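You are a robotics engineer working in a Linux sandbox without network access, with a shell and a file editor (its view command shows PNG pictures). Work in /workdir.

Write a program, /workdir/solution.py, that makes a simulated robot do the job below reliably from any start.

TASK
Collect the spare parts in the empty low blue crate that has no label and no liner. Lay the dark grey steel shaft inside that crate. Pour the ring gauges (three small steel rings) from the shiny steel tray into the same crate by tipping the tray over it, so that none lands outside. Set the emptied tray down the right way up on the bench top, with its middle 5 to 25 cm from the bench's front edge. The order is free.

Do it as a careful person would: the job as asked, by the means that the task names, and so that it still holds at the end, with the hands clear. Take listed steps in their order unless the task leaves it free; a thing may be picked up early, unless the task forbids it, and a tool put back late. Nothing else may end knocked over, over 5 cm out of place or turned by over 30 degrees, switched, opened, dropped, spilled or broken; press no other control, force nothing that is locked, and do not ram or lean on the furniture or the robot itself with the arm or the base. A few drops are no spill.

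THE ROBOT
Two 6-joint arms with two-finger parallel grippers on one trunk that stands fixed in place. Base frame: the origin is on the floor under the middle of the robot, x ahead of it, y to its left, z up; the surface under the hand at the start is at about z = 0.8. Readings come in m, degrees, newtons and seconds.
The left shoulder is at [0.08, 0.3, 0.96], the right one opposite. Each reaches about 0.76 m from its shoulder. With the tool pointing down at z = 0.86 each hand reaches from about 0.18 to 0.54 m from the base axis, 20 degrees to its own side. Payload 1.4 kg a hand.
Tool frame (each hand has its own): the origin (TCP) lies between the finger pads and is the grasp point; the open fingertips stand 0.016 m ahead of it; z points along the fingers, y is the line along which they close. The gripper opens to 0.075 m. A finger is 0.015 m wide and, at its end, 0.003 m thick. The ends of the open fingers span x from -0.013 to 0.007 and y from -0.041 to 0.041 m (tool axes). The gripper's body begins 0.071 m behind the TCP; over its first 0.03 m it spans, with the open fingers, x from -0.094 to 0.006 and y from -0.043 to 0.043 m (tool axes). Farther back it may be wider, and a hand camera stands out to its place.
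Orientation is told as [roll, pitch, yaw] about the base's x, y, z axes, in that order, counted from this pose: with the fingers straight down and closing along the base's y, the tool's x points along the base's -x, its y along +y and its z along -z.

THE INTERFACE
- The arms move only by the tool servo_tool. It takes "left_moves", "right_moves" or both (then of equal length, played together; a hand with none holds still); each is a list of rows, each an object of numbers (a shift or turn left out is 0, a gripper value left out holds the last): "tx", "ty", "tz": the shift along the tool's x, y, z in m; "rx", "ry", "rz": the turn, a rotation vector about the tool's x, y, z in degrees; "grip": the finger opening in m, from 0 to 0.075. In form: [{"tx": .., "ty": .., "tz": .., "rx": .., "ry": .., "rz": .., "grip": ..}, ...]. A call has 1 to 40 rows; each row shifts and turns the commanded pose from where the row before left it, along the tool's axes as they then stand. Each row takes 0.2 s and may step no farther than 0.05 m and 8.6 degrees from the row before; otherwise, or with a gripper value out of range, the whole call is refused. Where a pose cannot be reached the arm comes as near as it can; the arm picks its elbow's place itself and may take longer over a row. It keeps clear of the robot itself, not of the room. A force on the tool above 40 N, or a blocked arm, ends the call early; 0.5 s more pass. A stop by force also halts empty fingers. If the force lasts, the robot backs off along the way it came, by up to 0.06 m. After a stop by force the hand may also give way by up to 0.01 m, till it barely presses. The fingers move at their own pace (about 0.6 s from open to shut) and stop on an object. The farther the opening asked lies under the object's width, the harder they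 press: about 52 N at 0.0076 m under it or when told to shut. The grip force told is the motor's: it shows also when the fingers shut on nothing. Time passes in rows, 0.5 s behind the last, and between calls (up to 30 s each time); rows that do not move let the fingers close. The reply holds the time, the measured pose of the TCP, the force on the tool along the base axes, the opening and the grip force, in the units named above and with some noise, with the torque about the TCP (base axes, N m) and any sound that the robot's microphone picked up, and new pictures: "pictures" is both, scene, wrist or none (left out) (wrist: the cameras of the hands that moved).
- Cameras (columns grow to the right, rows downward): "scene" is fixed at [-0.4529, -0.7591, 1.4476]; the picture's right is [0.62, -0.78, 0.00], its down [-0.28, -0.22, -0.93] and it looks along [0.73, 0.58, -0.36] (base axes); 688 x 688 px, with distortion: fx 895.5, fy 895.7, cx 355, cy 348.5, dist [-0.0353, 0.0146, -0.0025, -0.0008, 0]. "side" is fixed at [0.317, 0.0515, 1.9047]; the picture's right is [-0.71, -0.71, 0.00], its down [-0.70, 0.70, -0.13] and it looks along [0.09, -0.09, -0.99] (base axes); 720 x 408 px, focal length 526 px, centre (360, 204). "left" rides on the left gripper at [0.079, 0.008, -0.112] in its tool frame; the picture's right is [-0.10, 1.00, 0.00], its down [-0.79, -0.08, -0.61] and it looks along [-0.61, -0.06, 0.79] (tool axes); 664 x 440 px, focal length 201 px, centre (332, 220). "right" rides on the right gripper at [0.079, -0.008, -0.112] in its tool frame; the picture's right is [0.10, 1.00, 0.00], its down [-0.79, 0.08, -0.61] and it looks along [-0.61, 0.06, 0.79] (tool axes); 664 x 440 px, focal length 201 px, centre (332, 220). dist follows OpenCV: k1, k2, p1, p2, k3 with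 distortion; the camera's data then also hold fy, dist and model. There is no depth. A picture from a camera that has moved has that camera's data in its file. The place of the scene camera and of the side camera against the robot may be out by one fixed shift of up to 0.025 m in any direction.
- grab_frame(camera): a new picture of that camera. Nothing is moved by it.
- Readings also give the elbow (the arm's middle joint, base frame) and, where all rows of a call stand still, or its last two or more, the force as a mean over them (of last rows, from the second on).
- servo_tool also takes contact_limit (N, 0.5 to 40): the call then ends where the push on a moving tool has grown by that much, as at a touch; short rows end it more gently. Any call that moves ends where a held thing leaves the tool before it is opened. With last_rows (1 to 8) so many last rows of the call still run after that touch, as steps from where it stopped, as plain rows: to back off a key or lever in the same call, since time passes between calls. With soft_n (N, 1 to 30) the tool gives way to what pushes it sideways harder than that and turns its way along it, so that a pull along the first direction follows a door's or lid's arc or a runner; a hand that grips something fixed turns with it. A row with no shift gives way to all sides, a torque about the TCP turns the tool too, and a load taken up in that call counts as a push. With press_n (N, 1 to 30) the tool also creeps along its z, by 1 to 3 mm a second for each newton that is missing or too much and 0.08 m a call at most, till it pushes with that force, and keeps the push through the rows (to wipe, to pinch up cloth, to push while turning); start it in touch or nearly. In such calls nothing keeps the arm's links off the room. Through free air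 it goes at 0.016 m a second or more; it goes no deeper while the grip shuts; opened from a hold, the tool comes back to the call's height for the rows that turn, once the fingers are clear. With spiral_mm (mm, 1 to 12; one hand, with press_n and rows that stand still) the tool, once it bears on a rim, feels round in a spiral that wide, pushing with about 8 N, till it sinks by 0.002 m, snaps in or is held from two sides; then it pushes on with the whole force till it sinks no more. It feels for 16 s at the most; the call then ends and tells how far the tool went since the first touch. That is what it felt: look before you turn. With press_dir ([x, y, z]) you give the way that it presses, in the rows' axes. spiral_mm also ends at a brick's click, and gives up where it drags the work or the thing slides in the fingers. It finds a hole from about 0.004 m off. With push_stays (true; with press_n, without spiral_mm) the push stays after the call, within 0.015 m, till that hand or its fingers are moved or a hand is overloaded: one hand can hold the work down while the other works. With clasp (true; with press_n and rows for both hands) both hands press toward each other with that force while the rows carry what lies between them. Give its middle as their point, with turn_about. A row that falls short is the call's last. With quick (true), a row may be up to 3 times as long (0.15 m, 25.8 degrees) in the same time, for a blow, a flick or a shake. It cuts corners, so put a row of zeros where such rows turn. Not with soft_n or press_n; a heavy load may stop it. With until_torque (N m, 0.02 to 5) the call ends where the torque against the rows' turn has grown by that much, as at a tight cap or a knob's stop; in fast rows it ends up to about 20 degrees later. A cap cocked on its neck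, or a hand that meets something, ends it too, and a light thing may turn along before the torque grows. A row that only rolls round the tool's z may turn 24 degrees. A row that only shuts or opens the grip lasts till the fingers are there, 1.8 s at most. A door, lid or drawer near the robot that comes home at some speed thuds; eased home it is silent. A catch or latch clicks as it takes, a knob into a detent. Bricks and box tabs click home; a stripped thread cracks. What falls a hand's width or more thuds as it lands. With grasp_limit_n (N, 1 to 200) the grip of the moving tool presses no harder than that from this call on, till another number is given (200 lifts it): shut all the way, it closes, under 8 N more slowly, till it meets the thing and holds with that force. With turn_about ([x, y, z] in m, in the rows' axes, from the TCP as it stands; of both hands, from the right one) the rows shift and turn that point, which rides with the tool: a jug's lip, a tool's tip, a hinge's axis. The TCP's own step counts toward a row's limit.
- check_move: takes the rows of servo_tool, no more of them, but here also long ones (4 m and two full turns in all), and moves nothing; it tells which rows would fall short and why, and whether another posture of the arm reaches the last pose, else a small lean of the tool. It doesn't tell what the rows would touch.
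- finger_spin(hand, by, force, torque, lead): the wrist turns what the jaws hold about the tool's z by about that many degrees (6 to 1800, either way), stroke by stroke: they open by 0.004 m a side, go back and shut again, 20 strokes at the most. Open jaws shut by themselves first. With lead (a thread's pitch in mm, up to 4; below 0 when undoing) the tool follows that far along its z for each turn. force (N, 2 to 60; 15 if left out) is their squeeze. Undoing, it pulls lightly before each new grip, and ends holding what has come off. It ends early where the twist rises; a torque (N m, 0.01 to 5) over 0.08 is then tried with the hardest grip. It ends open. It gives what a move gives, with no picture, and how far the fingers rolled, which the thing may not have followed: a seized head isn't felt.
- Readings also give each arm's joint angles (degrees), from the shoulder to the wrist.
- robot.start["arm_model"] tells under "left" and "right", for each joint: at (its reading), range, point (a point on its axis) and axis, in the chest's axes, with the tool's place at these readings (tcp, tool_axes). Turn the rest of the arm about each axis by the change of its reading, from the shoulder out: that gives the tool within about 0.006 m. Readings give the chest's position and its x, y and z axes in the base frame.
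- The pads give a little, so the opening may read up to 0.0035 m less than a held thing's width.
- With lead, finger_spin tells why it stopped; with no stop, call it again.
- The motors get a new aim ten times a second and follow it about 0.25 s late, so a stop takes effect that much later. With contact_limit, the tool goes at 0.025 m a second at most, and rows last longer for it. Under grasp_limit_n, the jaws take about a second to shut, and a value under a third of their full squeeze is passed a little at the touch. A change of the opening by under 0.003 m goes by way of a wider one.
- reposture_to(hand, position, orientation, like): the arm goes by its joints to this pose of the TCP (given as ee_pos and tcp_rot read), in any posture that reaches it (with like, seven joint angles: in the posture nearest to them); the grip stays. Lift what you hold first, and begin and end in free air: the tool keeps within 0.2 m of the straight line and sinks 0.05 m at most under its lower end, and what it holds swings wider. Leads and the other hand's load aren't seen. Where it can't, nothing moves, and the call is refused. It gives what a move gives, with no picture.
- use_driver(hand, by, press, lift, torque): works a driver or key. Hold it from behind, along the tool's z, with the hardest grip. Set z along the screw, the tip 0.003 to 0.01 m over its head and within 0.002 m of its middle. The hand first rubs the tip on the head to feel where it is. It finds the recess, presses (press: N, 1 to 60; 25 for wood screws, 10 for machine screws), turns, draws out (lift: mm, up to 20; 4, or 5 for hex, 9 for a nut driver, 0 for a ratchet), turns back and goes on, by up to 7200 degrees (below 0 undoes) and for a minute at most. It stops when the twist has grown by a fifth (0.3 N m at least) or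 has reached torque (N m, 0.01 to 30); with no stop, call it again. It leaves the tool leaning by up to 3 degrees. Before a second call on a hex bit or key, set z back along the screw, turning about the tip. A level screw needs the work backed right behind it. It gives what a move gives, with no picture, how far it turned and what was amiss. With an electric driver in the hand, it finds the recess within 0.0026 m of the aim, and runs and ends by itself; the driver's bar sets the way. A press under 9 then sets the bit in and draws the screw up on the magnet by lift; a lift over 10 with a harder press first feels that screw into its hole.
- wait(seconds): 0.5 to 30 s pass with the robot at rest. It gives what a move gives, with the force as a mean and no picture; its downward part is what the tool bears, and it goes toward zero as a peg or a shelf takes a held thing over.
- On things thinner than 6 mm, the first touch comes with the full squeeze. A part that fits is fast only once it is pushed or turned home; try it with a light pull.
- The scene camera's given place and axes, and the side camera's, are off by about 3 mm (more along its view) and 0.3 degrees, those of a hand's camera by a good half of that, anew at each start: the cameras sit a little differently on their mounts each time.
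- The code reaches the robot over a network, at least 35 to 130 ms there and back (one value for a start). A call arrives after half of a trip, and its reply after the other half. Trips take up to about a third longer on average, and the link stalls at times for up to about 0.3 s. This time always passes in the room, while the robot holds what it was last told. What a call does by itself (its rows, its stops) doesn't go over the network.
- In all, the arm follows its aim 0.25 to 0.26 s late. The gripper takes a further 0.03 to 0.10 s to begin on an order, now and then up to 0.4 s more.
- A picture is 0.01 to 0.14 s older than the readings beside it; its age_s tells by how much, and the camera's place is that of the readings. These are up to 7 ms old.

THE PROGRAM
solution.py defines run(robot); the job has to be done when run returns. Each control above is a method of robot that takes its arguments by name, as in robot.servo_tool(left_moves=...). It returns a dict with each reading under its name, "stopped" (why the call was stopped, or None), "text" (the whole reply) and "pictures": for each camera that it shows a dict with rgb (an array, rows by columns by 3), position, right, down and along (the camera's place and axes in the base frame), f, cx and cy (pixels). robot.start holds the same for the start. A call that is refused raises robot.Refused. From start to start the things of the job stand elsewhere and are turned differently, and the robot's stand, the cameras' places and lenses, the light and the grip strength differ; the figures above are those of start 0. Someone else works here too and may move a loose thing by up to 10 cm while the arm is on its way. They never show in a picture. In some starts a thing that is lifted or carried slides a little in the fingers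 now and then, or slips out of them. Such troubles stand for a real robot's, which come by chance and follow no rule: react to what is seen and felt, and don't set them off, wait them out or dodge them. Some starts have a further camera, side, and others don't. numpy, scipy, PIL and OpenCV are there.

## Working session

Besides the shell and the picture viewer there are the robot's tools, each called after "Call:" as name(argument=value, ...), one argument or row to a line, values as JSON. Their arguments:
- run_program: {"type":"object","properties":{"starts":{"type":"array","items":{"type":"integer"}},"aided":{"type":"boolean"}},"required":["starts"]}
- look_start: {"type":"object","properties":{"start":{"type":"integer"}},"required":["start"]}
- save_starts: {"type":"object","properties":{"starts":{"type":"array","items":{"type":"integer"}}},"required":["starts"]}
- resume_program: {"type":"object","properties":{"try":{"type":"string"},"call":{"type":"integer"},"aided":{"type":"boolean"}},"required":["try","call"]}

Start 0 reads:
time_s: 0.0
left_ee_pos: [0.3974, 0.3002, 0.8851]
left_tcp_rot: [-0.2, -0.1, -0.2]
left_ft_force: [0.2, 0.7, -0.7]
left_wrist_torque: [-0.02, -0.06, 0.0]
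left_opening: 0.0747
left_gripper_force: 0.0
left_joint angles: [-0.1, 26.7, 0.0, 93.2, 60.0, 89.8, -0.3]
left_elbow: [0.1965, 0.2996, 1.1966]
right_ee_pos: [0.3974, -0.3001, 0.884]
right_tcp_rot: [0.3, 0.0, 0.1]
right_ft_force: [1.0, 0.5, -0.7]
right_wrist_torque: [0.01, -0.02, 0.01]
right_opening: 0.0748
right_gripper_force: 0.1
right_joint angles: [-0.2, 26.9, 0.0, 93.3, 59.8, 89.7, -0.3]
right_elbow: [0.1972, -0.3005, 1.1979]
chest position: [0.0, 0.0, 0.9599]
chest axes: [[1.0, 0.0, 0.0], [0.0, 1.0, 0.0], [0.0, 0.0, 1.0]]
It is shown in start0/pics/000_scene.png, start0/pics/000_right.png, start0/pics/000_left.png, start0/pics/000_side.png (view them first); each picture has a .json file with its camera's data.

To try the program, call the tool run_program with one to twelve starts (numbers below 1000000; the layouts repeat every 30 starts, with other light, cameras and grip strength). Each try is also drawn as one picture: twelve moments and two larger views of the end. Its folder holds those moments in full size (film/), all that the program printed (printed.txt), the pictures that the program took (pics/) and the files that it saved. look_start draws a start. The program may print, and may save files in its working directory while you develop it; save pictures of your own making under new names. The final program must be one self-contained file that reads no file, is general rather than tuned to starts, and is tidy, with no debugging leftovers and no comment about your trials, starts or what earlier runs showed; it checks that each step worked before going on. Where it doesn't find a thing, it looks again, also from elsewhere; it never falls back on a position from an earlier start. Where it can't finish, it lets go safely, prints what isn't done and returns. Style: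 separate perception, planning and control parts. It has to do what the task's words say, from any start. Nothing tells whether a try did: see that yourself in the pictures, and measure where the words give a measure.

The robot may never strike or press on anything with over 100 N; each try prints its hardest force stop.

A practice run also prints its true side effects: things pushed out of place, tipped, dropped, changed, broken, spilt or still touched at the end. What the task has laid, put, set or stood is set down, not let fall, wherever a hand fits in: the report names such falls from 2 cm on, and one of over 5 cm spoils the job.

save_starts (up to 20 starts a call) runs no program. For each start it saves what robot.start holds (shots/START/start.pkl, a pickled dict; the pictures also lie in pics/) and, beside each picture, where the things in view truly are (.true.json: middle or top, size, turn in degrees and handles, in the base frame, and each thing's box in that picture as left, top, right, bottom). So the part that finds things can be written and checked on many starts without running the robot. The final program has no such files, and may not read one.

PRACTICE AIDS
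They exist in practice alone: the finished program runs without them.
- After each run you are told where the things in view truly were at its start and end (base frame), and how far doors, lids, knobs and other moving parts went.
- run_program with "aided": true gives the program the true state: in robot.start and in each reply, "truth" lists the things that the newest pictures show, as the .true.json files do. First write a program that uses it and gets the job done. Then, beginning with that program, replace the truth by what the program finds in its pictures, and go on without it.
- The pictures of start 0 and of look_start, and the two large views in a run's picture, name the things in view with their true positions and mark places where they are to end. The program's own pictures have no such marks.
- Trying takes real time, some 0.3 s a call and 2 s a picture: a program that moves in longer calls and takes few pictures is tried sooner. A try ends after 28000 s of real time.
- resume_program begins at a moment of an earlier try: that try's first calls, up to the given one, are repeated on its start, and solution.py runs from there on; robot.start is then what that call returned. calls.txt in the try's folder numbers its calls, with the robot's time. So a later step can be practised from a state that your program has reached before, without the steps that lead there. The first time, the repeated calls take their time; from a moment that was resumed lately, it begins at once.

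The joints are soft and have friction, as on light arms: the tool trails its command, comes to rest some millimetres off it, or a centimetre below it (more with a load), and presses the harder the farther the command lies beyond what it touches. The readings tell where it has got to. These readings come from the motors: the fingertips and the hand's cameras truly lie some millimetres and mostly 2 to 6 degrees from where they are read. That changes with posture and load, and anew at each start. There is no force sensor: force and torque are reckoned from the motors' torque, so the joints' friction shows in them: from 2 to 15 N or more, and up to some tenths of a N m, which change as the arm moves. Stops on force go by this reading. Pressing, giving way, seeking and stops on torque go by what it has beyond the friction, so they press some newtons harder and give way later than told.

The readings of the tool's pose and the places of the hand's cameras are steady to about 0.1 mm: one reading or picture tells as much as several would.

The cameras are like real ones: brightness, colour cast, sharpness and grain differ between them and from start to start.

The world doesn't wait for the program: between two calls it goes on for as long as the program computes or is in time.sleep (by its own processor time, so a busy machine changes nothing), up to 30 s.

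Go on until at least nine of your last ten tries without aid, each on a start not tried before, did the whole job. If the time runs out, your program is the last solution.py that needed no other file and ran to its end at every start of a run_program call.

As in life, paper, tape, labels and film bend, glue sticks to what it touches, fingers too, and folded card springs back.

```bash
cd /workdir; ls -laR . | head -50; cat start0/pics/*.json; nproc; free -g; python3 -c "import cv2, scipy, numpy; print(cv2.__version__, scipy.__version__, numpy.__version__)"; pip list 2>/dev/null
```

```text
.:
total 16
drwxr-xr-x  4 agent agent 4096 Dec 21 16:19 .
drwxr-xr-x 22 root  root  4096 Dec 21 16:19 ..
drwxr-xr-x  2 agent agent 4096 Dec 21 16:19 pics
drwxr-xr-x  3 agent agent 4096 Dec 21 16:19 start0

./pics:
total 8
drwxr-xr-x 2 agent agent 4096 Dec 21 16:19 .
drwxr-xr-x 4 agent agent 4096 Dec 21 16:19 ..

./start0:
total 12
drwxr-xr-x 3 agent agent 4096 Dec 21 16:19 .
drwxr-xr-x 4 agent agent 4096 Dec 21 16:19 ..
drwxr-xr-x 2 agent agent 4096 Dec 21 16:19 pics

./start0/pics:
total 1808
drwxr-xr-x 2 agent agent   4096 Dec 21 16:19 .
drwxr-xr-x 3 agent agent   4096 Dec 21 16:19 ..
-rw-r--r-- 1 agent agent    199 Jan  1  1970 000_left.json
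-rw-r--r-- 1 agent agent 358596 Jan  1  1970 000_left.png
-rw-r--r-- 1 agent agent    197 Jan  1  1970 000_right.json
-rw-r--r-- 1 agent agent 398087 Jan  1  1970 000_right.png
-rw-r--r-- 1 agent agent    279 Jan  1  1970 000_scene.json
-rw-r--r-- 1 agent agent 625826 Jan  1  1970 000_scene.png
-rw-r--r-- 1 agent agent    196 Jan  1  1970 000_side.json
-rw-r--r-- 1 agent agent 434774 Jan  1  1970 000_side.png
{"position": [0.3178, 0.3086, 0.9974], "right": [0.1002, 0.9949, -0.0044], "down": [0.7857, -0.0764, 0.6138], "along": [0.6104, -0.065, -0.7895], "f": 200.6, "cx": 332.0, "cy": 220.0, "age_s": 0.041}{"position": [0.3188, -0.309, 0.9965], "right": [-0.0993, 0.995, 0.0047], "down": [0.7865, 0.0755, 0.6129], "along": [0.6096, 0.0645, -0.7901], "f": 200.6, "cx": 332.0, "cy": 220.0, "age_s": 0.028}{"position": [-0.4529, -0.7591, 1.4476], "right": [0.6208, -0.784, 0.0], "down": [-0.2835, -0.2245, -0.9323], "along": [0.7309, 0.5788, -0.3616], "f": 895.5, "cx": 355.0, "cy": 348.5, "fy": 895.7, "dist": [-0.0353, 0.0146, -0.0025, -0.0008, 0], "model": "radial", "age_s": 0.041}{"position": [0.317, 0.0515, 1.9047], "right": [-0.709, -0.7052, 0.0], "down": [-0.6996, 0.7034, -0.1255], "along": [0.0885, -0.089, -0.9921], "f": 526.4, "cx": 360.0, "cy": 204.0, "age_s": 0.105}2
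               total        used        free      shared  buff/cache   available
Mem:               3           0           3           0           0           3
Swap:              0           0           0
4.12.0 1.16.1 2.3.5
```

View /workdir/start0/pics/000_scene.png

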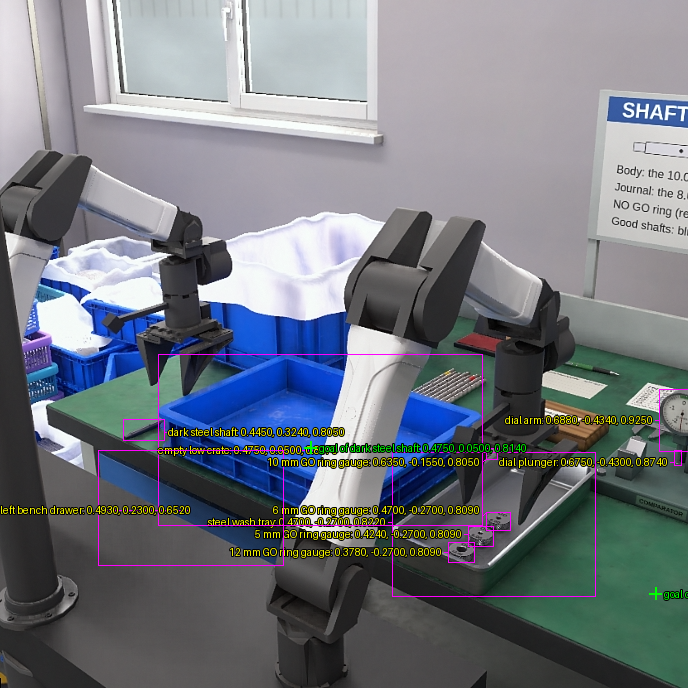

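View /workdir/start0/pics/000_right.png

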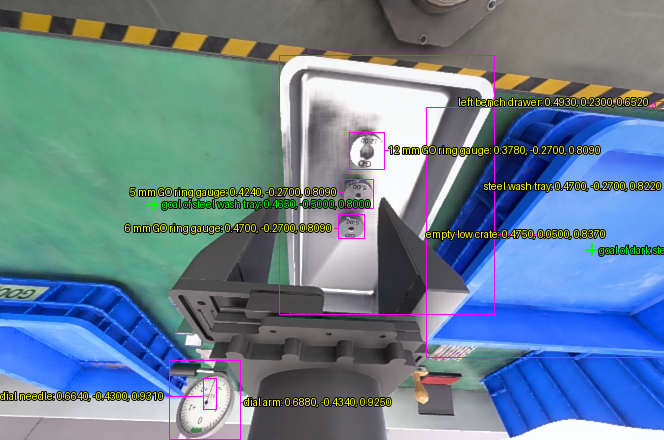

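View /workdir/start0/pics/000_left.png

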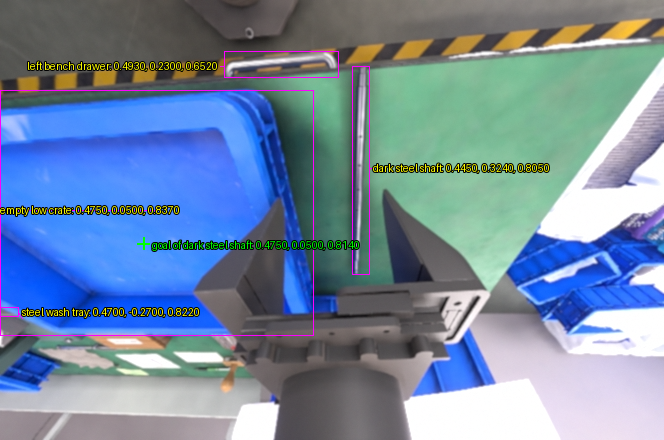

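View /workdir/start0/pics/000_side.png

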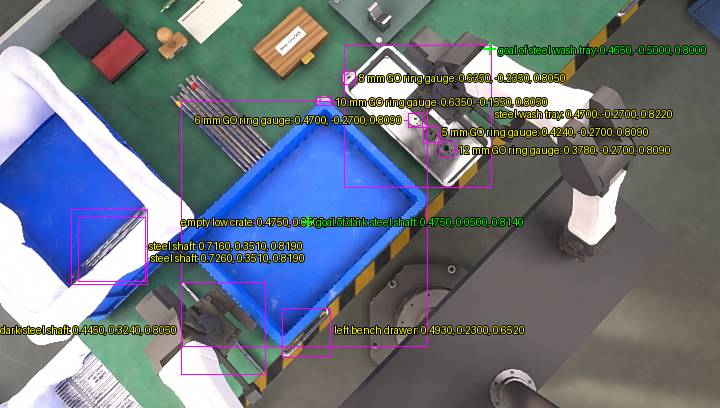

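Call:
save_starts(
  starts=[0,1,2,3,4,5,6,7,8,9,10,11,12,13,14,15,16,17,18,19],
)

```text
shots/0: start.pkl, pics/000_scene.true.json, pics/000_right.true.json, pics/000_left.true.json, pics/000_side.true.json
shots/1: start.pkl, pics/000_scene.true.json, pics/000_right.true.json, pics/000_left.true.json, pics/000_side.true.json
shots/2: start.pkl, pics/000_scene.true.json, pics/000_right.true.json, pics/000_left.true.json, pics/000_side.true.json
shots/3: start.pkl, pics/000_scene.true.json, pics/000_right.true.json, pics/000_left.true.json, pics/000_side.true.json
shots/4: start.pkl, pics/000_scene.true.json, pics/000_right.true.json, pics/000_left.true.json, pics/000_side.true.json
shots/5: start.pkl, pics/000_scene.true.json, pics/000_right.true.json, pics/000_left.true.json, pics/000_side.true.json
shots/6: start.pkl, pics/000_scene.true.json, pics/000_right.true.json, pics/000_left.true.json, pics/000_side.true.json
shots/7: start.pkl, pics/000_scene.true.json, pics/000_right.true.json, pics/000_left.true.json, pics/000_side.true.json
shots/8: start.pkl, pics/000_scene.true.json, pics/000_right.true.json, pics/000_left.true.json, pics/000_side.true.json
shots/9: start.pkl, pics/000_scene.true.json, pics/000_right.true.json, pics/000_left.true.json, pics/000_side.true.json
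shots/10: start.pkl, pics/000_scene.true.json, pics/000_right.true.json, pics/000_left.true.json, pics/000_side.true.json
shots/11: start.pkl, pics/000_scene.true.json, pics/000_right.true.json, pics/000_left.true.json, pics/000_side.true.json
shots/12: start.pkl, pics/000_scene.true.json, pics/000_right.true.json, pics/000_left.true.json, pics/000_side.true.json
shots/13: start.pkl, pics/000_scene.true.json, pics/000_right.true.json, pics/000_left.true.json, pics/000_side.true.json
shots/14: start.pkl, pics/000_scene.true.json, pics/000_right.true.json, pics/000_left.true.json, pics/000_side.true.json
shots/15: start.pkl, pics/000_scene.true.json, pics/000_right.true.json, pics/000_left.true.json, pics/000_side.true.json
shots/16: start.pkl, pics/000_scene.true.json, pics/000_right.true.json, pics/000_left.true.json, pics/000_side.true.json
shots/17: start.pkl, pics/000_scene.true.json, pics/000_right.true.json, pics/000_left.true.json, pics/000_side.true.json
shots/18: start.pkl, pics/000_scene.true.json, pics/000_right.true.json, pics/000_left.true.json, pics/000_side.true.json
shots/19: start.pkl, pics/000_scene.true.json, pics/000_right.true.json, pics/000_left.true.json, pics/000_side.true.json
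```

```bash
cd /workdir; cat shots/0/pics/000_side.true.json; echo; cat shots/0/pics/000_scene.true.json; echo; python3 -c "
import pickle
d=pickle.load(open('shots/0/start.pkl','rb'))
for k,v in d.items():
    if k=='pictures':
        for c,p in v.items(): print(c,{a:(b if a!='rgb' else b.shape) for a,b in p.items()})
    else: print(k,':',v)
"; ls shots/*/pics | head -30
```

```text
{"time_s": 0.0, "things": [{"name": "dark steel shaft", "centre": [0.445, 0.324, 0.805], "size": [0.25, 0.01, 0.01], "yaw": -1.0, "tilt": 0, "foot_top_z": [0.8, 0.81], "box": [181, 282, 265, 374]}, {"name": "empty low crate", "top": [0.475, 0.05, 0.814], "size": [0.26, 0.37], "yaw": 0.0}, {"name": "steel wash tray", "centre": [0.47, -0.27, 0.822], "size": [0.3, 0.13, 0.045], "yaw": 0.0, "tilt": 0, "foot_top_z": [0.8, 0.845], "box": [344, 45, 491, 187]}, {"name": "empty low crate", "centre": [0.475, 0.05, 0.837], "size": [0.3, 0.41, 0.075], "yaw": 0.0, "tilt": 0, "foot_top_z": [0.8, 0.875], "box": [181, 101, 427, 346]}, {"name": "12 mm GO ring gauge", "centre": [0.378, -0.27, 0.809], "size": [0.032, 0.032, 0.01], "yaw": -90.0, "tilt": 0, "foot_top_z": [0.804, 0.814], "box": [439, 141, 454, 156]}, {"name": "6 mm GO ring gauge", "centre": [0.47, -0.27, 0.809], "size": [0.032, 0.032, 0.01], "yaw": -90.0, "tilt": 0, "foot_top_z": [0.804, 0.814], "box": [408, 113, 422, 127]}, {"name": "5 mm GO ring gauge", "centre": [0.424, -0.27, 0.809], "size": [0.032, 0.032, 0.01], "yaw": -90.0, "tilt": 0, "foot_top_z": [0.804, 0.814], "box": [423, 127, 438, 142]}, {"name": "front of the inspection bench", "top": [0.465, -0.5, 0.8], "size": [2.0, 0.25], "yaw": -90.0}, {"name": "8 mm GO ring gauge", "centre": [0.635, -0.235, 0.805], "size": [0.032, 0.032, 0.01], "yaw": -103.0, "tilt": 0, "foot_top_z": [0.8,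 0.81], "box": [342, 71, 355, 84]}, {"name": "left bench drawer", "centre": [0.493, 0.23, 0.652], "handles": [[0.31, 0.23, 0.67]], "moves": "slides", "axis": [-1.0, 0.0, 0.0], "now": 0.0, "shut_open": [0.0, 0.34], "box": [282, 308, 330, 357]}, {"name": "10 mm GO ring gauge", "centre": [0.635, -0.155, 0.805], "size": [0.032, 0.032, 0.01], "yaw": -78.0, "tilt": 0, "foot_top_z": [0.8, 0.81], "box": [316, 97, 331, 105]}, {"name": "dial needle", "centre": [0.664, -0.43, 0.931], "moves": "turns", "axis": [1.0, 0.0, 0.0], "pivot": [0.664, -0.43, 0.94], "now": -0.1, "shut_open": [0.0, 576.0]}, {"name": "dial plunger", "centre": [0.675, -0.43, 0.874], "moves": "slides", "axis": [0.0, 0.0, 1.0], "now": -0.0, "shut_open": [0.0, 0.008]}, {"name": "dial arm", "centre": [0.688, -0.434, 0.925], "handles": [[0.693, -0.488, 0.9]], "moves": "turns", "axis": [0.0, 1.0, 0.0], "pivot": [0.76, -0.43, 0.9], "now": -0.0, "shut_open": [0.0, 100.0]}, {"name": "steel shaft", "centre": [0.716, 0.351, 0.819], "size": [0.25, 0.01, 0.01], "yaw": -90.0, "tilt": 25, "foot_top_z": [0.812, 0.826], "box": [78, 217, 145, 281]}, {"name": "steel shaft", "centre": [0.726, 0.351, 0.819], "size": [0.25, 0.01, 0.01], "yaw": -90.0, "tilt": 30, "foot_top_z": [0.812, 0.826], "box": [71, 209, 147, 284]}]}
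{"time_s": 0.0, "things": [{"name": "dark steel shaft", "centre": [0.445, 0.324, 0.805], "size": [0.25, 0.01, 0.01], "yaw": -1.0, "tilt": 0, "foot_top_z": [0.8, 0.81], "box": [123, 419, 164, 440]}, {"name": "empty low crate", "top": [0.475, 0.05, 0.814], "size": [0.26, 0.37], "yaw": 0.0}, {"name": "steel wash tray", "centre": [0.47, -0.27, 0.822], "size": [0.3, 0.13, 0.045], "yaw": 0.0, "tilt": 0, "foot_top_z": [0.8, 0.845], "box": [392, 452, 595, 596]}, {"name": "empty low crate", "centre": [0.475, 0.05, 0.837], "size": [0.3, 0.41, 0.075], "yaw": 0.0, "tilt": 0, "foot_top_z": [0.8, 0.875], "box": [158, 354, 482, 525]}, {"name": "12 mm GO ring gauge", "centre": [0.378, -0.27, 0.809], "size": [0.032, 0.032, 0.01], "yaw": -90.0, "tilt": 0, "foot_top_z": [0.804, 0.814], "box": [448, 542, 474, 562]}, {"name": "6 mm GO ring gauge", "centre": [0.47, -0.27, 0.809], "size": [0.032, 0.032, 0.01], "yaw": -90.0, "tilt": 0, "foot_top_z": [0.804, 0.814], "box": [486, 512, 510, 530]}, {"name": "5 mm GO ring gauge", "centre": [0.424, -0.27, 0.809], "size": [0.032, 0.032, 0.01], "yaw": -90.0, "tilt": 0, "foot_top_z": [0.804, 0.814], "box": [468, 526, 493, 546]}, {"name": "front of the inspection bench", "top": [0.465, -0.5, 0.8], "size": [2.0, 0.25], "yaw": -90.0}, {"name": "8 mm GO ring gauge", "centre": [0.635, -0.235, 0.805], "size": [0.032, 0.032, 0.01], "yaw": -103.0, "tilt": 0, "foot_top_z": [0.8, 0.81]}, {"name": "left bench drawer", "centre": [0.493, 0.23, 0.652], "handles": [[0.31, 0.23, 0.67]], "moves": "slides", "axis": [-1.0, 0.0, 0.0], "now": 0.0, "shut_open": [0.0, 0.34], "box": [98, 450, 283, 565]}, {"name": "10 mm GO ring gauge", "centre": [0.635, -0.155, 0.805], "size": [0.032, 0.032, 0.01], "yaw": -78.0, "tilt": 0, "foot_top_z": [0.8, 0.81], "box": [486, 448, 497, 459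]}, {"name": "dial needle", "centre": [0.664, -0.43, 0.931], "moves": "turns", "axis": [1.0, 0.0, 0.0], "pivot": [0.664, -0.43, 0.94], "now": -0.1, "shut_open": [0.0, 576.0]}, {"name": "dial plunger", "centre": [0.675, -0.43, 0.874], "moves": "slides", "axis": [0.0, 0.0, 1.0], "now": -0.0, "shut_open": [0.0, 0.008], "box": [674, 450, 681, 465]}, {"name": "dial arm", "centre": [0.688, -0.434, 0.925], "handles": [[0.693, -0.488, 0.9]], "moves": "turns", "axis": [0.0, 1.0, 0.0], "pivot": [0.76, -0.43, 0.9], "now": -0.0, "shut_open": [0.0, 100.0], "box": [659, 389, 711, 451]}, {"name": "steel shaft", "centre": [0.716, 0.351, 0.819], "size": [0.25, 0.01, 0.01], "yaw": -90.0, "tilt": 25, "foot_top_z": [0.812, 0.826]}, {"name": "steel shaft", "centre": [0.726, 0.351, 0.819], "size": [0.25, 0.01, 0.01], "yaw": -90.0, "tilt": 30, "foot_top_z": [0.812, 0.826]}]}
stopped : None
text : time_s: 0.0
left_ee_pos: [0.3974, 0.3002, 0.8851]
left_tcp_rot: [-0.2, -0.1, -0.2]
left_ft_force: [0.2, 0.7, -0.7]
left_wrist_torque: [-0.02, -0.06, 0.0]
left_opening: 0.0747
left_gripper_force: 0.0
left_joint angles: [-0.1, 26.7, 0.0, 93.2, 60.0, 89.8, -0.3]
left_elbow: [0.1965, 0.2996, 1.1966]
right_ee_pos: [0.3974, -0.3001, 0.884]
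right_tcp_rot: [0.3, 0.0, 0.1]
right_ft_force: [1.0, 0.5, -0.7]
right_wrist_torque: [0.01, -0.02, 0.01]
right_opening: 0.0748
right_gripper_force: 0.1
right_joint angles: [-0.2, 26.9, 0.0, 93.3, 59.8, 89.7, -0.3]
right_elbow: [0.1972, -0.3005, 1.1979]
chest position: [0.0, 0.0, 0.9599]
chest axes: [[1.0, 0.0, 0.0], [0.0, 1.0, 0.0], [0.0, 0.0, 1.0]]
time_s : 0.0
left_ee_pos : [0.3974, 0.3002, 0.8851]
left_tcp_rot : [-0.2, -0.1, -0.2]
left_ft_force : [0.2, 0.7, -0.7]
left_wrist_torque : [-0.02, -0.06, 0.0]
left_opening : 0.0747
left_gripper_force : 0.0
left_joint angles : [-0.1, 26.7, 0.0, 93.2, 60.0, 89.8, -0.3]
left_elbow : [0.1965, 0.2996, 1.1966]
right_ee_pos : [0.3974, -0.3001, 0.884]
right_tcp_rot : [0.3, 0.0, 0.1]
right_ft_force : [1.0, 0.5, -0.7]
right_wrist_torque : [0.01, -0.02, 0.01]
right_opening : 0.0748
right_gripper_force : 0.1
right_joint angles : [-0.2, 26.9, 0.0, 93.3, 59.8, 89.7, -0.3]
right_elbow : [0.1972, -0.3005, 1.1979]
chest position : [0.0, 0.0, 0.9599]
chest axes : [[1.0, 0.0, 0.0], [0.0, 1.0, 0.0], [0.0, 0.0, 1.0]]
scene {'position': array([-0.4529, -0.7591,  1.4476]), 'right': array([ 0.6208, -0.784 ,  0.    ]), 'down': array([-0.2835, -0.2245, -0.9323]), 'along': array([ 0.7309,  0.5788, -0.3616]), 'f': 895.5, 'cx': 355.0, 'cy': 348.5, 'fy': 895.7, 'dist': array([-0.0353,  0.0146, -0.0025, -0.0008,  0.    ]), 'model': 'radial', 'age_s': 0.041, 'rgb': (688, 688, 3)}
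right {'position': array([ 0.3188, -0.309 ,  0.9965]), 'right': array([-0.0993,  0.995 ,  0.0047]), 'down': array([0.7865, 0.0755, 0.6129]), 'along': array([ 0.6096,  0.0645, -0.7901]), 'f': 200.6, 'cx': 332.0, 'cy': 220.0, 'age_s': 0.028, 'rgb': (440, 664, 3)}
left {'position': array([0.3178, 0.3086, 0.9974]), 'right': array([ 0.1002,  0.9949, -0.0044]), 'down': array([ 0.7857, -0.0764,  0.6138]), 'along': array([ 0.6104, -0.065 , -0.7895]), 'f': 200.6, 'cx': 332.0, 'cy': 220.0, 'age_s': 0.041, 'rgb': (440, 664, 3)}
side {'position': array([0.317 , 0.0515, 1.9047]), 'right': array([-0.709 , -0.7052,  0.    ]), 'down': array([-0.6996,  0.7034, -0.1255]), 'along': array([ 0.0885, -0.089 , -0.9921]), 'f': 526.4, 'cx': 360.0, 'cy': 204.0, 'age_s': 0.105, 'rgb': (408, 720, 3)}
arm_model : {'left': {'at': [-0.12, 26.72, 0.0, 93.23, 59.95, 89.79, -0.29], 'range': [[-148.0, 173.0], [-88.0, 118.0], [0.0, 0.0], [2.0, 175.0], [-88.0, 88.0], [2.0, 178.0], [-118.0, 118.0]], 'point': [[0.06, 0.3, -0.0409], [0.08, 0.3, 0.0], [0.08, 0.3, 0.0], [0.1987, 0.3003, 0.2358], [0.4409, 0.3008, 0.1655], [0.4806, 0.3009, 0.0915], [0.4411, 0.3007, 0.0562]], 'axis': [[0.0, 0.0, -1.0], [-0.0021, 1.0, 0.0], [0.0, 0.0, 0.0], [-0.0021, 1.0, 0.0], [-0.0021, 1.0, 0.0], [1.0, 0.0021, 0.0017], [-0.0017, 0.0036, 1.0]], 'slides': [False, False, False, False, False, False, False], 'tcp': [0.3974, 0.3003, -0.0749], 'tool_axes': [[-1.0, 0.0029, -0.0017], [0.0029, 1.0, -0.0036], [0.0017, -0.0036, -1.0]]}, 'right': {'at': [-0.16, 26.85, 0.0, 93.27, 59.84, 89.66, -0.27], 'range': [[-148.0, 173.0], [-88.0, 118.0], [0.0, 0.0], [2.0, 175.0], [-88.0, 88.0], [2.0, 178.0], [-118.0, 118.0]], 'point': [[0.06, -0.3, -0.0409], [0.08, -0.3, 0.0], [0.08, -0.3, 0.0], [0.1992, -0.3004, 0.2355], [0.4413, -0.301, 0.1645], [0.4808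, -0.3012, 0.0905], [0.4413, -0.3009, 0.0552]], 'axis': [[0.0, 0.0, 1.0], [0.0028, 1.0, 0.0], [0.0, 0.0, 0.0], [0.0028, 1.0, 0.0], [0.0028, 1.0, 0.0], [-1.0, 0.0028, -0.0007], [0.0007, 0.006, -1.0]], 'slides': [False, False, False, False, False, False, False], 'tcp': [0.3974, -0.3002, -0.0759], 'tool_axes': [[-1.0, -0.0019, -0.0007], [-0.0019, 1.0, 0.006], [0.0007, 0.006, -1.0]]}}
shots/0/pics:
000_left.json
000_left.png
000_left.true.json
000_right.json
000_right.png
000_right.true.json
000_scene.json
000_scene.png
000_scene.true.json
000_side.json
000_side.png
000_side.true.json

shots/1/pics:
000_left.json
000_left.png
000_left.true.json
000_right.json
000_right.png
000_right.true.json
000_scene.json
000_scene.png
000_scene.true.json
000_side.json
000_side.png
000_side.true.json

shots/10/pics:
000_left.json
```

```bash
cd /workdir; cat > tools_list.py <<'E'
import json,glob,pickle,sys
import numpy as np
for s in sorted(int(p.split('/')[1]) for p in glob.glob('shots/*')):
    T={}
    for f in glob.glob(f'shots/{s}/pics/*.true.json'):
        for t in json.load(open(f))['things']:
            T[(t['name'],'top' in t)]=t
    d=pickle.load(open(f'shots/{s}/start.pkl','rb'))
    print('==',s,list(d['pictures']),d['left_ee_pos'],d['right_ee_pos'],d['chest position'])
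    for k,t in T.items():
        if any(w in k[0] for w in('dark','crate','tray','front','ring')):
            print('   ',k[0],t.get('centre',t.get('top')),t.get('size'),t.get('yaw'))
E
python3 tools_list.py
```

```text
== 0 ['scene', 'right', 'left', 'side'] [0.3974, 0.3002, 0.8851] [0.3974, -0.3001, 0.884] [0.0, 0.0, 0.9599]
    dark steel shaft [0.445, 0.324, 0.805] [0.25, 0.01, 0.01] -1.0
    empty low crate [0.475, 0.05, 0.814] [0.26, 0.37] 0.0
    steel wash tray [0.47, -0.27, 0.822] [0.3, 0.13, 0.045] 0.0
    empty low crate [0.475, 0.05, 0.837] [0.3, 0.41, 0.075] 0.0
    12 mm GO ring gauge [0.378, -0.27, 0.809] [0.032, 0.032, 0.01] -90.0
    6 mm GO ring gauge [0.47, -0.27, 0.809] [0.032, 0.032, 0.01] -90.0
    5 mm GO ring gauge [0.424, -0.27, 0.809] [0.032, 0.032, 0.01] -90.0
    front of the inspection bench [0.465, -0.5, 0.8] [2.0, 0.25] -90.0
    8 mm GO ring gauge [0.635, -0.235, 0.805] [0.032, 0.032, 0.01] -103.0
    10 mm GO ring gauge [0.635, -0.155, 0.805] [0.032, 0.032, 0.01] -78.0
== 1 ['scene', 'right', 'left', 'side'] [0.319, 0.5443, 0.8873] [0.3977, -0.3001, 0.8846] [-0.0001, -0.0, 0.9601]
    dark steel shaft [0.488, 0.395, 0.805] [0.25, 0.01, 0.01] -168.0
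    empty low crate [0.475, 0.0, 0.814] [0.26, 0.37] 0.0
    steel wash tray [0.47, -0.32, 0.822] [0.3, 0.13, 0.045] 0.0
    empty low crate [0.475, 0.0, 0.837] [0.3, 0.41, 0.075] 0.0
    12 mm GO ring gauge [0.378, -0.32, 0.809] [0.032, 0.032, 0.01] -90.0
    6 mm GO ring gauge [0.47, -0.32, 0.809] [0.032, 0.032, 0.01] -90.0
    5 mm GO ring gauge [0.424, -0.32, 0.809] [0.032, 0.032, 0.01] -90.0
    front of the inspection bench [0.465, -0.55, 0.8] [2.0, 0.25] -90.0
    8 mm GO ring gauge [0.635, -0.285, 0.805] [0.032, 0.032, 0.01] -103.0
    10 mm GO ring gauge [0.635, -0.205, 0.805] [0.032, 0.032, 0.01] -78.0
== 2 ['scene', 'right', 'left', 'side'] [0.3188, 0.5446, 0.8875] [0.3977, -0.301, 0.8846] [-0.0, -0.0, 0.96]
    dark steel shaft [0.469, 0.395, 0.805] [0.25, 0.01, 0.01] -76.0
    empty low crate [0.525, 0.0, 0.814] [0.26, 0.37] 0.0
    steel wash tray [0.52, -0.32, 0.822] [0.3, 0.13, 0.045] 0.0
    empty low crate [0.525, 0.0, 0.837] [0.3, 0.41, 0.075] 0.0
    12 mm GO ring gauge [0.428, -0.32, 0.809] [0.032, 0.032, 0.01] -90.0
    6 mm GO ring gauge [0.52, -0.32, 0.809] [0.032, 0.032, 0.01] -90.0
    5 mm GO ring gauge [0.474, -0.32, 0.809] [0.032, 0.032, 0.01] -90.0
    front of the inspection bench [0.515, -0.55, 0.8] [2.0, 0.25] -90.0
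    8 mm GO ring gauge [0.685, -0.285, 0.805] [0.032, 0.032, 0.01] -103.0
    10 mm GO ring gauge [0.685, -0.205, 0.805] [0.032, 0.032, 0.01] -78.0
== 3 ['scene', 'right', 'left', 'side'] [0.3972, 0.3035, 0.8852] [0.3977, -0.3011, 0.8841] [0.0, 0.0002, 0.9599]
    dark steel shaft [0.431, 0.399, 0.805] [0.25, 0.01, 0.01] -138.0
    empty low crate [0.475, 0.05, 0.814] [0.26, 0.37] 0.0
    steel wash tray [0.47, -0.27, 0.822] [0.3, 0.13, 0.045] 0.0
    empty low crate [0.475, 0.05, 0.837] [0.3, 0.41, 0.075] 0.0
    12 mm GO ring gauge [0.378, -0.27, 0.809] [0.032, 0.032, 0.01] -90.0
    6 mm GO ring gauge [0.47, -0.27, 0.809] [0.032, 0.032, 0.01] -90.0
    5 mm GO ring gauge [0.424, -0.27, 0.809] [0.032, 0.032, 0.01] -90.0
    front of the inspection bench [0.465, -0.5, 0.8] [2.0, 0.25] -90.0
    8 mm GO ring gauge [0.635, -0.235, 0.805] [0.032, 0.032, 0.01] -103.0
    10 mm GO ring gauge [0.635, -0.155, 0.805] [0.032, 0.032, 0.01] -78.0
== 4 ['scene', 'right', 'left', 'side'] [0.3287, 0.5341, 0.8926] [0.3978, -0.2996, 0.8845] [-0.0001, -0.0001, 0.9601]
    dark steel shaft [0.462, 0.292, 0.805] [0.25, 0.01, 0.01] -170.0
    empty low crate [0.475, 0.0, 0.814] [0.26, 0.37] 0.0
    steel wash tray [0.47, -0.32, 0.822] [0.3, 0.13, 0.045] 0.0
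    empty low crate [0.475, 0.0, 0.837] [0.3, 0.41, 0.075] 0.0
    12 mm GO ring gauge [0.378, -0.32, 0.809] [0.032, 0.032, 0.01] -90.0
    6 mm GO ring gauge [0.47, -0.32, 0.809] [0.032, 0.032, 0.01] -90.0
    5 mm GO ring gauge [0.424, -0.32, 0.809] [0.032, 0.032, 0.01] -90.0
    front of the inspection bench [0.465, -0.55, 0.8] [2.0, 0.25] -90.0
    8 mm GO ring gauge [0.635, -0.285, 0.805] [0.032, 0.032, 0.01] -103.0
    10 mm GO ring gauge [0.635, -0.205, 0.805] [0.032, 0.032, 0.01] -78.0
== 5 ['scene', 'right', 'left', 'side'] [0.3972, 0.3026, 0.8873] [0.399, -0.3031, 0.8859] [0.0001, -0.0, 0.9599]
    dark steel shaft [0.425, 0.272, 0.805] [0.25, 0.01, 0.01] -15.0
    empty low crate [0.475, -0.05, 0.814] [0.26, 0.37] 0.0
    steel wash tray [0.47, -0.37, 0.822] [0.3, 0.13, 0.045] 0.0
    empty low crate [0.475, -0.05, 0.837] [0.3, 0.41, 0.075] 0.0
    12 mm GO ring gauge [0.378, -0.37, 0.809] [0.032, 0.032, 0.01] -90.0
    6 mm GO ring gauge [0.47, -0.37, 0.809] [0.032, 0.032, 0.01] -90.0
    5 mm GO ring gauge [0.424, -0.37, 0.809] [0.032, 0.032, 0.01] -90.0
    front of the inspection bench [0.465, -0.6, 0.8] [2.0, 0.25] -90.0
    8 mm GO ring gauge [0.635, -0.335, 0.805] [0.032, 0.032, 0.01] -103.0
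    10 mm GO ring gauge [0.635, -0.255, 0.805] [0.032, 0.032, 0.01] -78.0
== 6 ['scene', 'right', 'left', 'side'] [0.2954, 0.5645, 0.89] [0.3969, -0.3002, 0.8844] [0.0001, 0.0, 0.96]
    dark steel shaft [0.536, 0.425, 0.805] [0.25, 0.01, 0.01] 82.0
    empty low crate [0.475, 0.05, 0.814] [0.26, 0.37] 0.0
    steel wash tray [0.47, -0.27, 0.822] [0.3, 0.13, 0.045] 0.0
    empty low crate [0.475, 0.05, 0.837] [0.3, 0.41, 0.075] 0.0
    12 mm GO ring gauge [0.378, -0.27, 0.809] [0.032, 0.032, 0.01] -90.0
    6 mm GO ring gauge [0.47, -0.27, 0.809] [0.032, 0.032, 0.01] -90.0
    5 mm GO ring gauge [0.424, -0.27, 0.809] [0.032, 0.032, 0.01] -90.0
    front of the inspection bench [0.465, -0.5, 0.8] [2.0, 0.25] -90.0
    8 mm GO ring gauge [0.635, -0.235, 0.805] [0.032, 0.032, 0.01] -103.0
== 7 ['scene', 'right', 'left', 'side'] [0.3977, 0.2973, 0.8855] [0.3972, -0.3012, 0.8842] [0.0001, -0.0, 0.9599]
    dark steel shaft [0.474, 0.358, 0.805] [0.25, 0.01, 0.01] 17.0
    empty low crate [0.475, 0.0, 0.814] [0.26, 0.37] 0.0
    steel wash tray [0.47, -0.32, 0.822] [0.3, 0.13, 0.045] 0.0
    empty low crate [0.475, 0.0, 0.837] [0.3, 0.41, 0.075] 0.0
    12 mm GO ring gauge [0.378, -0.32, 0.809] [0.032, 0.032, 0.01] -90.0
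    6 mm GO ring gauge [0.47, -0.32, 0.809] [0.032, 0.032, 0.01] -90.0
    5 mm GO ring gauge [0.424, -0.32, 0.809] [0.032, 0.032, 0.01] -90.0
    front of the inspection bench [0.465, -0.55, 0.8] [2.0, 0.25] -90.0
    8 mm GO ring gauge [0.635, -0.285, 0.805] [0.032, 0.032, 0.01] -103.0
    10 mm GO ring gauge [0.635, -0.205, 0.805] [0.032, 0.032, 0.01] -78.0
== 8 ['scene', 'right', 'left', 'side'] [0.3283, 0.5347, 0.8876] [0.3969, -0.3025, 0.8844] [0.0002, -0.0001, 0.9601]
    dark steel shaft [0.471, 0.302, 0.805] [0.25, 0.01, 0.01] 5.0
    empty low crate [0.475, 0.0, 0.814] [0.26, 0.37] 0.0
    steel wash tray [0.47, -0.32, 0.822] [0.3, 0.13, 0.045] 0.0
    empty low crate [0.475, 0.0, 0.837] [0.3, 0.41, 0.075] 0.0
    12 mm GO ring gauge [0.378, -0.32, 0.809] [0.032, 0.032, 0.01] -90.0
    6 mm GO ring gauge [0.47, -0.32, 0.809] [0.032, 0.032, 0.01] -90.0
    5 mm GO ring gauge [0.424, -0.32, 0.809] [0.032, 0.032, 0.01] -90.0
    front of the inspection bench [0.465, -0.55, 0.8] [2.0, 0.25] -90.0
    8 mm GO ring gauge [0.635, -0.285, 0.805] [0.032, 0.032, 0.01] -103.0
    10 mm GO ring gauge [0.635, -0.205, 0.805] [0.032, 0.032, 0.01] -78.0
== 9 ['scene', 'right', 'left', 'side'] [0.3978, 0.3025, 0.8865] [0.3981, -0.3015, 0.8856] [-0.0002, -0.0001, 0.9601]
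    dark steel shaft [0.371, 0.24, 0.805] [0.25, 0.01, 0.01] 178.0
    empty low crate [0.425, -0.05, 0.814] [0.26, 0.37] 0.0
    steel wash tray [0.42, -0.37, 0.822] [0.3, 0.13, 0.045] 0.0
    empty low crate [0.425, -0.05, 0.837] [0.3, 0.41, 0.075] 0.0
    12 mm GO ring gauge [0.328, -0.37, 0.809] [0.032, 0.032, 0.01] -90.0
    6 mm GO ring gauge [0.42, -0.37, 0.809] [0.032, 0.032, 0.01] -90.0
    5 mm GO ring gauge [0.374, -0.37, 0.809] [0.032, 0.032, 0.01] -90.0
    front of the inspection bench [0.415, -0.6, 0.8] [2.0, 0.25] -90.0
    8 mm GO ring gauge [0.585, -0.335, 0.805] [0.032, 0.032, 0.01] -103.0
    10 mm GO ring gauge [0.585, -0.255, 0.805] [0.032, 0.032, 0.01] -78.0
== 10 ['scene', 'right', 'left', 'side'] [0.3178, 0.5458, 0.8874] [0.3946, -0.3029, 0.8845] [0.0, 0.0001, 0.96]
    dark steel shaft [0.487, 0.386, 0.805] [0.25, 0.01, 0.01] 134.0
    empty low crate [0.475, 0.0, 0.814] [0.26, 0.37] 0.0
    steel wash tray [0.47, -0.32, 0.822] [0.3, 0.13, 0.045] 0.0
    empty low crate [0.475, 0.0, 0.837] [0.3, 0.41, 0.075] 0.0
    12 mm GO ring gauge [0.378, -0.32, 0.809] [0.032, 0.032, 0.01] -90.0
    6 mm GO ring gauge [0.47, -0.32, 0.809] [0.032, 0.032, 0.01] -90.0
    5 mm GO ring gauge [0.424, -0.32, 0.809] [0.032, 0.032, 0.01] -90.0
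    front of the inspection bench [0.465, -0.55, 0.8] [2.0, 0.25] -90.0
    8 mm GO ring gauge [0.635, -0.285, 0.805] [0.032, 0.032, 0.01] -103.0
    10 mm GO ring gauge [0.635, -0.205, 0.805] [0.032, 0.032, 0.01] -78.0
== 11 ['scene', 'right', 'left', 'side'] [0.3227, 0.5405, 0.895] [0.3982, -0.3006, 0.8845] [0.0003, -0.0002, 0.96]
    dark steel shaft [0.509, 0.344, 0.805] [0.25, 0.01, 0.01] 133.0
    empty low crate [0.525, 0.0, 0.814] [0.26, 0.37] 0.0
    steel wash tray [0.52, -0.32, 0.822] [0.3, 0.13, 0.045] 0.0
    empty low crate [0.525, 0.0, 0.837] [0.3, 0.41, 0.075] 0.0
    12 mm GO ring gauge [0.428, -0.32, 0.809] [0.032, 0.032, 0.01] -90.0
    6 mm GO ring gauge [0.52, -0.32, 0.809] [0.032, 0.032, 0.01] -90.0
    5 mm GO ring gauge [0.474, -0.32, 0.809] [0.032, 0.032, 0.01] -90.0
    front of the inspection bench [0.515, -0.55, 0.8] [2.0, 0.25] -90.0
    8 mm GO ring gauge [0.685, -0.285, 0.805] [0.032, 0.032, 0.01] -103.0
    10 mm GO ring gauge [0.685, -0.205, 0.805] [0.032, 0.032, 0.01] -78.0
== 12 ['scene', 'right', 'left', 'side'] [0.3233, 0.5401, 0.8871] [0.3982, -0.3016, 0.8848] [0.0002, 0.0, 0.96]
    dark steel shaft [0.49, 0.345, 0.805] [0.25, 0.01, 0.01] -101.0
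    empty low crate [0.475, 0.0, 0.814] [0.26, 0.37] 0.0
    steel wash tray [0.47, -0.32, 0.822] [0.3, 0.13, 0.045] 0.0
    empty low crate [0.475, 0.0, 0.837] [0.3, 0.41, 0.075] 0.0
    12 mm GO ring gauge [0.378, -0.32, 0.809] [0.032, 0.032, 0.01] -90.0
    6 mm GO ring gauge [0.47, -0.32, 0.809] [0.032, 0.032, 0.01] -90.0
    5 mm GO ring gauge [0.424, -0.32, 0.809] [0.032, 0.032, 0.01] -90.0
    front of the inspection bench [0.465, -0.55, 0.8] [2.0, 0.25] -90.0
    8 mm GO ring gauge [0.635, -0.285, 0.805] [0.032, 0.032, 0.01] -103.0
    10 mm GO ring gauge [0.635, -0.205, 0.805] [0.032, 0.032, 0.01] -78.0
== 13 ['scene', 'right', 'left', 'side'] [0.3976, 0.3012, 0.8875] [0.3993, -0.3016, 0.8862] [-0.0002, 0.0001, 0.96]
    dark steel shaft [0.351, 0.292, 0.805] [0.25, 0.01, 0.01] -101.0
    empty low crate [0.425, -0.05, 0.814] [0.26, 0.37] 0.0
    steel wash tray [0.42, -0.37, 0.822] [0.3, 0.13, 0.045] 0.0
    empty low crate [0.425, -0.05, 0.837] [0.3, 0.41, 0.075] 0.0
    12 mm GO ring gauge [0.328, -0.37, 0.809] [0.032, 0.032, 0.01] -90.0
    6 mm GO ring gauge [0.42, -0.37, 0.809] [0.032, 0.032, 0.01] -90.0
    5 mm GO ring gauge [0.374, -0.37, 0.809] [0.032, 0.032, 0.01] -90.0
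    front of the inspection bench [0.415, -0.6, 0.8] [2.0, 0.25] -90.0
    8 mm GO ring gauge [0.585, -0.335, 0.805] [0.032, 0.032, 0.01] -103.0
    10 mm GO ring gauge [0.585, -0.255, 0.805] [0.032, 0.032, 0.01] -78.0
== 14 ['scene', 'right', 'left', 'side'] [0.3976, 0.3001, 0.8868] [0.3983, -0.3005, 0.8858] [-0.0, 0.0001, 0.9599]
    dark steel shaft [0.418, 0.187, 0.805] [0.25, 0.01, 0.01] -4.0
    empty low crate [0.475, -0.05, 0.814] [0.26, 0.37] 0.0
    steel wash tray [0.47, -0.37, 0.822] [0.3, 0.13, 0.045] 0.0
    empty low crate [0.475, -0.05, 0.837] [0.3, 0.41, 0.075] 0.0
    12 mm GO ring gauge [0.378, -0.37, 0.809] [0.032, 0.032, 0.01] -90.0
    6 mm GO ring gauge [0.47, -0.37, 0.809] [0.032, 0.032, 0.01] -90.0
    5 mm GO ring gauge [0.424, -0.37, 0.809] [0.032, 0.032, 0.01] -90.0
    front of the inspection bench [0.465, -0.6, 0.8] [2.0, 0.25] -90.0
    8 mm GO ring gauge [0.635, -0.335, 0.805] [0.032, 0.032, 0.01] -103.0
    10 mm GO ring gauge [0.635, -0.255, 0.805] [0.032, 0.032, 0.01] -78.0
== 15 ['scene', 'right', 'left', 'side'] [0.3974, 0.3, 0.8863] [0.3982, -0.3005, 0.8856] [0.0001, 0.0001, 0.9601]
    dark steel shaft [0.485, 0.284, 0.805] [0.25, 0.01, 0.01] 51.0
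    empty low crate [0.475, -0.05, 0.814] [0.26, 0.37] 0.0
    steel wash tray [0.47, -0.37, 0.822] [0.3, 0.13, 0.045] 0.0
    empty low crate [0.475, -0.05, 0.837] [0.3, 0.41, 0.075] 0.0
    12 mm GO ring gauge [0.378, -0.37, 0.809] [0.032, 0.032, 0.01] -90.0
    6 mm GO ring gauge [0.47, -0.37, 0.809] [0.032, 0.032, 0.01] -90.0
    5 mm GO ring gauge [0.424, -0.37, 0.809] [0.032, 0.032, 0.01] -90.0
    front of the inspection bench [0.465, -0.6, 0.8] [2.0, 0.25] -90.0
    8 mm GO ring gauge [0.635, -0.335, 0.805] [0.032, 0.032, 0.01] -103.0
    10 mm GO ring gauge [0.635, -0.255, 0.805] [0.032, 0.032, 0.01] -78.0
== 16 ['scene', 'right', 'left', 'side'] [0.3276, 0.5352, 0.8884] [0.3966, -0.3007, 0.8842] [-0.0001, -0.0001, 0.9601]
    dark steel shaft [0.441, 0.306, 0.805] [0.25, 0.01, 0.01] 169.0
    empty low crate [0.475, 0.0, 0.814] [0.26, 0.37] 0.0
    steel wash tray [0.47, -0.32, 0.822] [0.3, 0.13, 0.045] 0.0
    empty low crate [0.475, 0.0, 0.837] [0.3, 0.41, 0.075] 0.0
    12 mm GO ring gauge [0.378, -0.32, 0.809] [0.032, 0.032, 0.01] -90.0
    6 mm GO ring gauge [0.47, -0.32, 0.809] [0.032, 0.032, 0.01] -90.0
    5 mm GO ring gauge [0.424, -0.32, 0.809] [0.032, 0.032, 0.01] -90.0
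    front of the inspection bench [0.465, -0.55, 0.8] [2.0, 0.25] -90.0
    8 mm GO ring gauge [0.635, -0.285, 0.805] [0.032, 0.032, 0.01] -103.0
    10 mm GO ring gauge [0.635, -0.205, 0.805] [0.032, 0.032, 0.01] -78.0
== 17 ['scene', 'right', 'left', 'side'] [0.3975, 0.3015, 0.8871] [0.3991, -0.3014, 0.8862] [0.0001, -0.0, 0.9601]
    dark steel shaft [0.404, 0.307, 0.805] [0.25, 0.01, 0.01] 105.0
    empty low crate [0.475, -0.05, 0.814] [0.26, 0.37] 0.0
    steel wash tray [0.47, -0.37, 0.822] [0.3, 0.13, 0.045] 0.0
    empty low crate [0.475, -0.05, 0.837] [0.3, 0.41, 0.075] 0.0
    12 mm GO ring gauge [0.378, -0.37, 0.809] [0.032, 0.032, 0.01] -90.0
    6 mm GO ring gauge [0.47, -0.37, 0.809] [0.032, 0.032, 0.01] -90.0
    5 mm GO ring gauge [0.424, -0.37, 0.809] [0.032, 0.032, 0.01] -90.0
    front of the inspection bench [0.465, -0.6, 0.8] [2.0, 0.25] -90.0
    8 mm GO ring gauge [0.635, -0.335, 0.805] [0.032, 0.032, 0.01] -103.0
    10 mm GO ring gauge [0.635, -0.255, 0.805] [0.032, 0.032, 0.01] -78.0
== 18 ['scene', 'right', 'left', 'side'] [0.3993, 0.304, 0.8849] [0.3995, -0.2987, 0.8842] [-0.0002, -0.0, 0.96]
    dark steel shaft [0.425, 0.393, 0.805] [0.25, 0.01, 0.01] -24.0
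    empty low crate [0.425, 0.05, 0.814] [0.26, 0.37] 0.0
    steel wash tray [0.42, -0.27, 0.822] [0.3, 0.13, 0.045] 0.0
    empty low crate [0.425, 0.05, 0.837] [0.3, 0.41, 0.075] 0.0
    12 mm GO ring gauge [0.328, -0.27, 0.809] [0.032, 0.032, 0.01] -90.0
    6 mm GO ring gauge [0.42, -0.27, 0.809] [0.032, 0.032, 0.01] -90.0
    5 mm GO ring gauge [0.374, -0.27, 0.809] [0.032, 0.032, 0.01] -90.0
    front of the inspection bench [0.415, -0.5, 0.8] [2.0, 0.25] -90.0
    8 mm GO ring gauge [0.585, -0.235, 0.805] [0.032, 0.032, 0.01] -103.0
    10 mm GO ring gauge [0.585, -0.155, 0.805] [0.032, 0.032, 0.01] -78.0
== 19 ['scene', 'right', 'left', 'side'] [0.3975, 0.2994, 0.8852] [0.397, -0.3002, 0.8842] [0.0, -0.0, 0.9601]
    dark steel shaft [0.476, 0.39, 0.805] [0.25, 0.01, 0.01] 114.0
    empty low crate [0.475, 0.0, 0.814] [0.26, 0.37] 0.0
    steel wash tray [0.47, -0.32, 0.822] [0.3, 0.13, 0.045] 0.0
    empty low crate [0.475, 0.0, 0.837] [0.3, 0.41, 0.075] 0.0
    12 mm GO ring gauge [0.378, -0.32, 0.809] [0.032, 0.032, 0.01] -90.0
    6 mm GO ring gauge [0.47, -0.32, 0.809] [0.032, 0.032, 0.01] -90.0
    5 mm GO ring gauge [0.424, -0.32, 0.809] [0.032, 0.032, 0.01] -90.0
    front of the inspection bench [0.465, -0.55, 0.8] [2.0, 0.25] -90.0
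    8 mm GO ring gauge [0.635, -0.285, 0.805] [0.032, 0.032, 0.01] -103.0
    10 mm GO ring gauge [0.635, -0.205, 0.805] [0.032, 0.032, 0.01] -78.0
```

```bash
cd /workdir; cat > mont.py <<'E'
import sys,cv2,numpy as np
def mont(files,out,cols,scale=1.0,labels=None):
    ims=[]
    for i,f in enumerate(files):
        im=cv2.imread(f) if isinstance(f,str) else f.copy()
        im=cv2.resize(im,None,fx=scale,fy=scale,interpolation=cv2.INTER_AREA)
        lab=labels[i] if labels else (f if isinstance(f,str) else str(i))
        cv2.putText(im,lab[-32:],(3,14),0,0.45,(0,255,255),1)
        ims.append(im)
    h=max(i.shape[0] for i in ims);w=max(i.shape[1] for i in ims)
    rows=(len(ims)+cols-1)//cols
    M=np.zeros((rows*h,cols*w,3),np.uint8)
    for k,i in enumerate(ims):
        M[k//cols*h:k//cols*h+i.shape[0],k%cols*w:k%cols*w+i.shape[1]]=i
    cv2.imwrite(out,M)
if __name__=='__main__':
    mont(sys.argv[4:],sys.argv[1],int(sys.argv[2]),float(sys.argv[3]))
E
mkdir -p v; python3 mont.py v/side.png 4 0.62 $(for i in $(seq 0 19); do echo shots/$i/pics/000_side.png; done); python3 mont.py v/scene.png 5 0.5 $(for i in $(seq 0 19); do echo shots/$i/pics/000_scene.png; done)
```

```text
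(no output)
```

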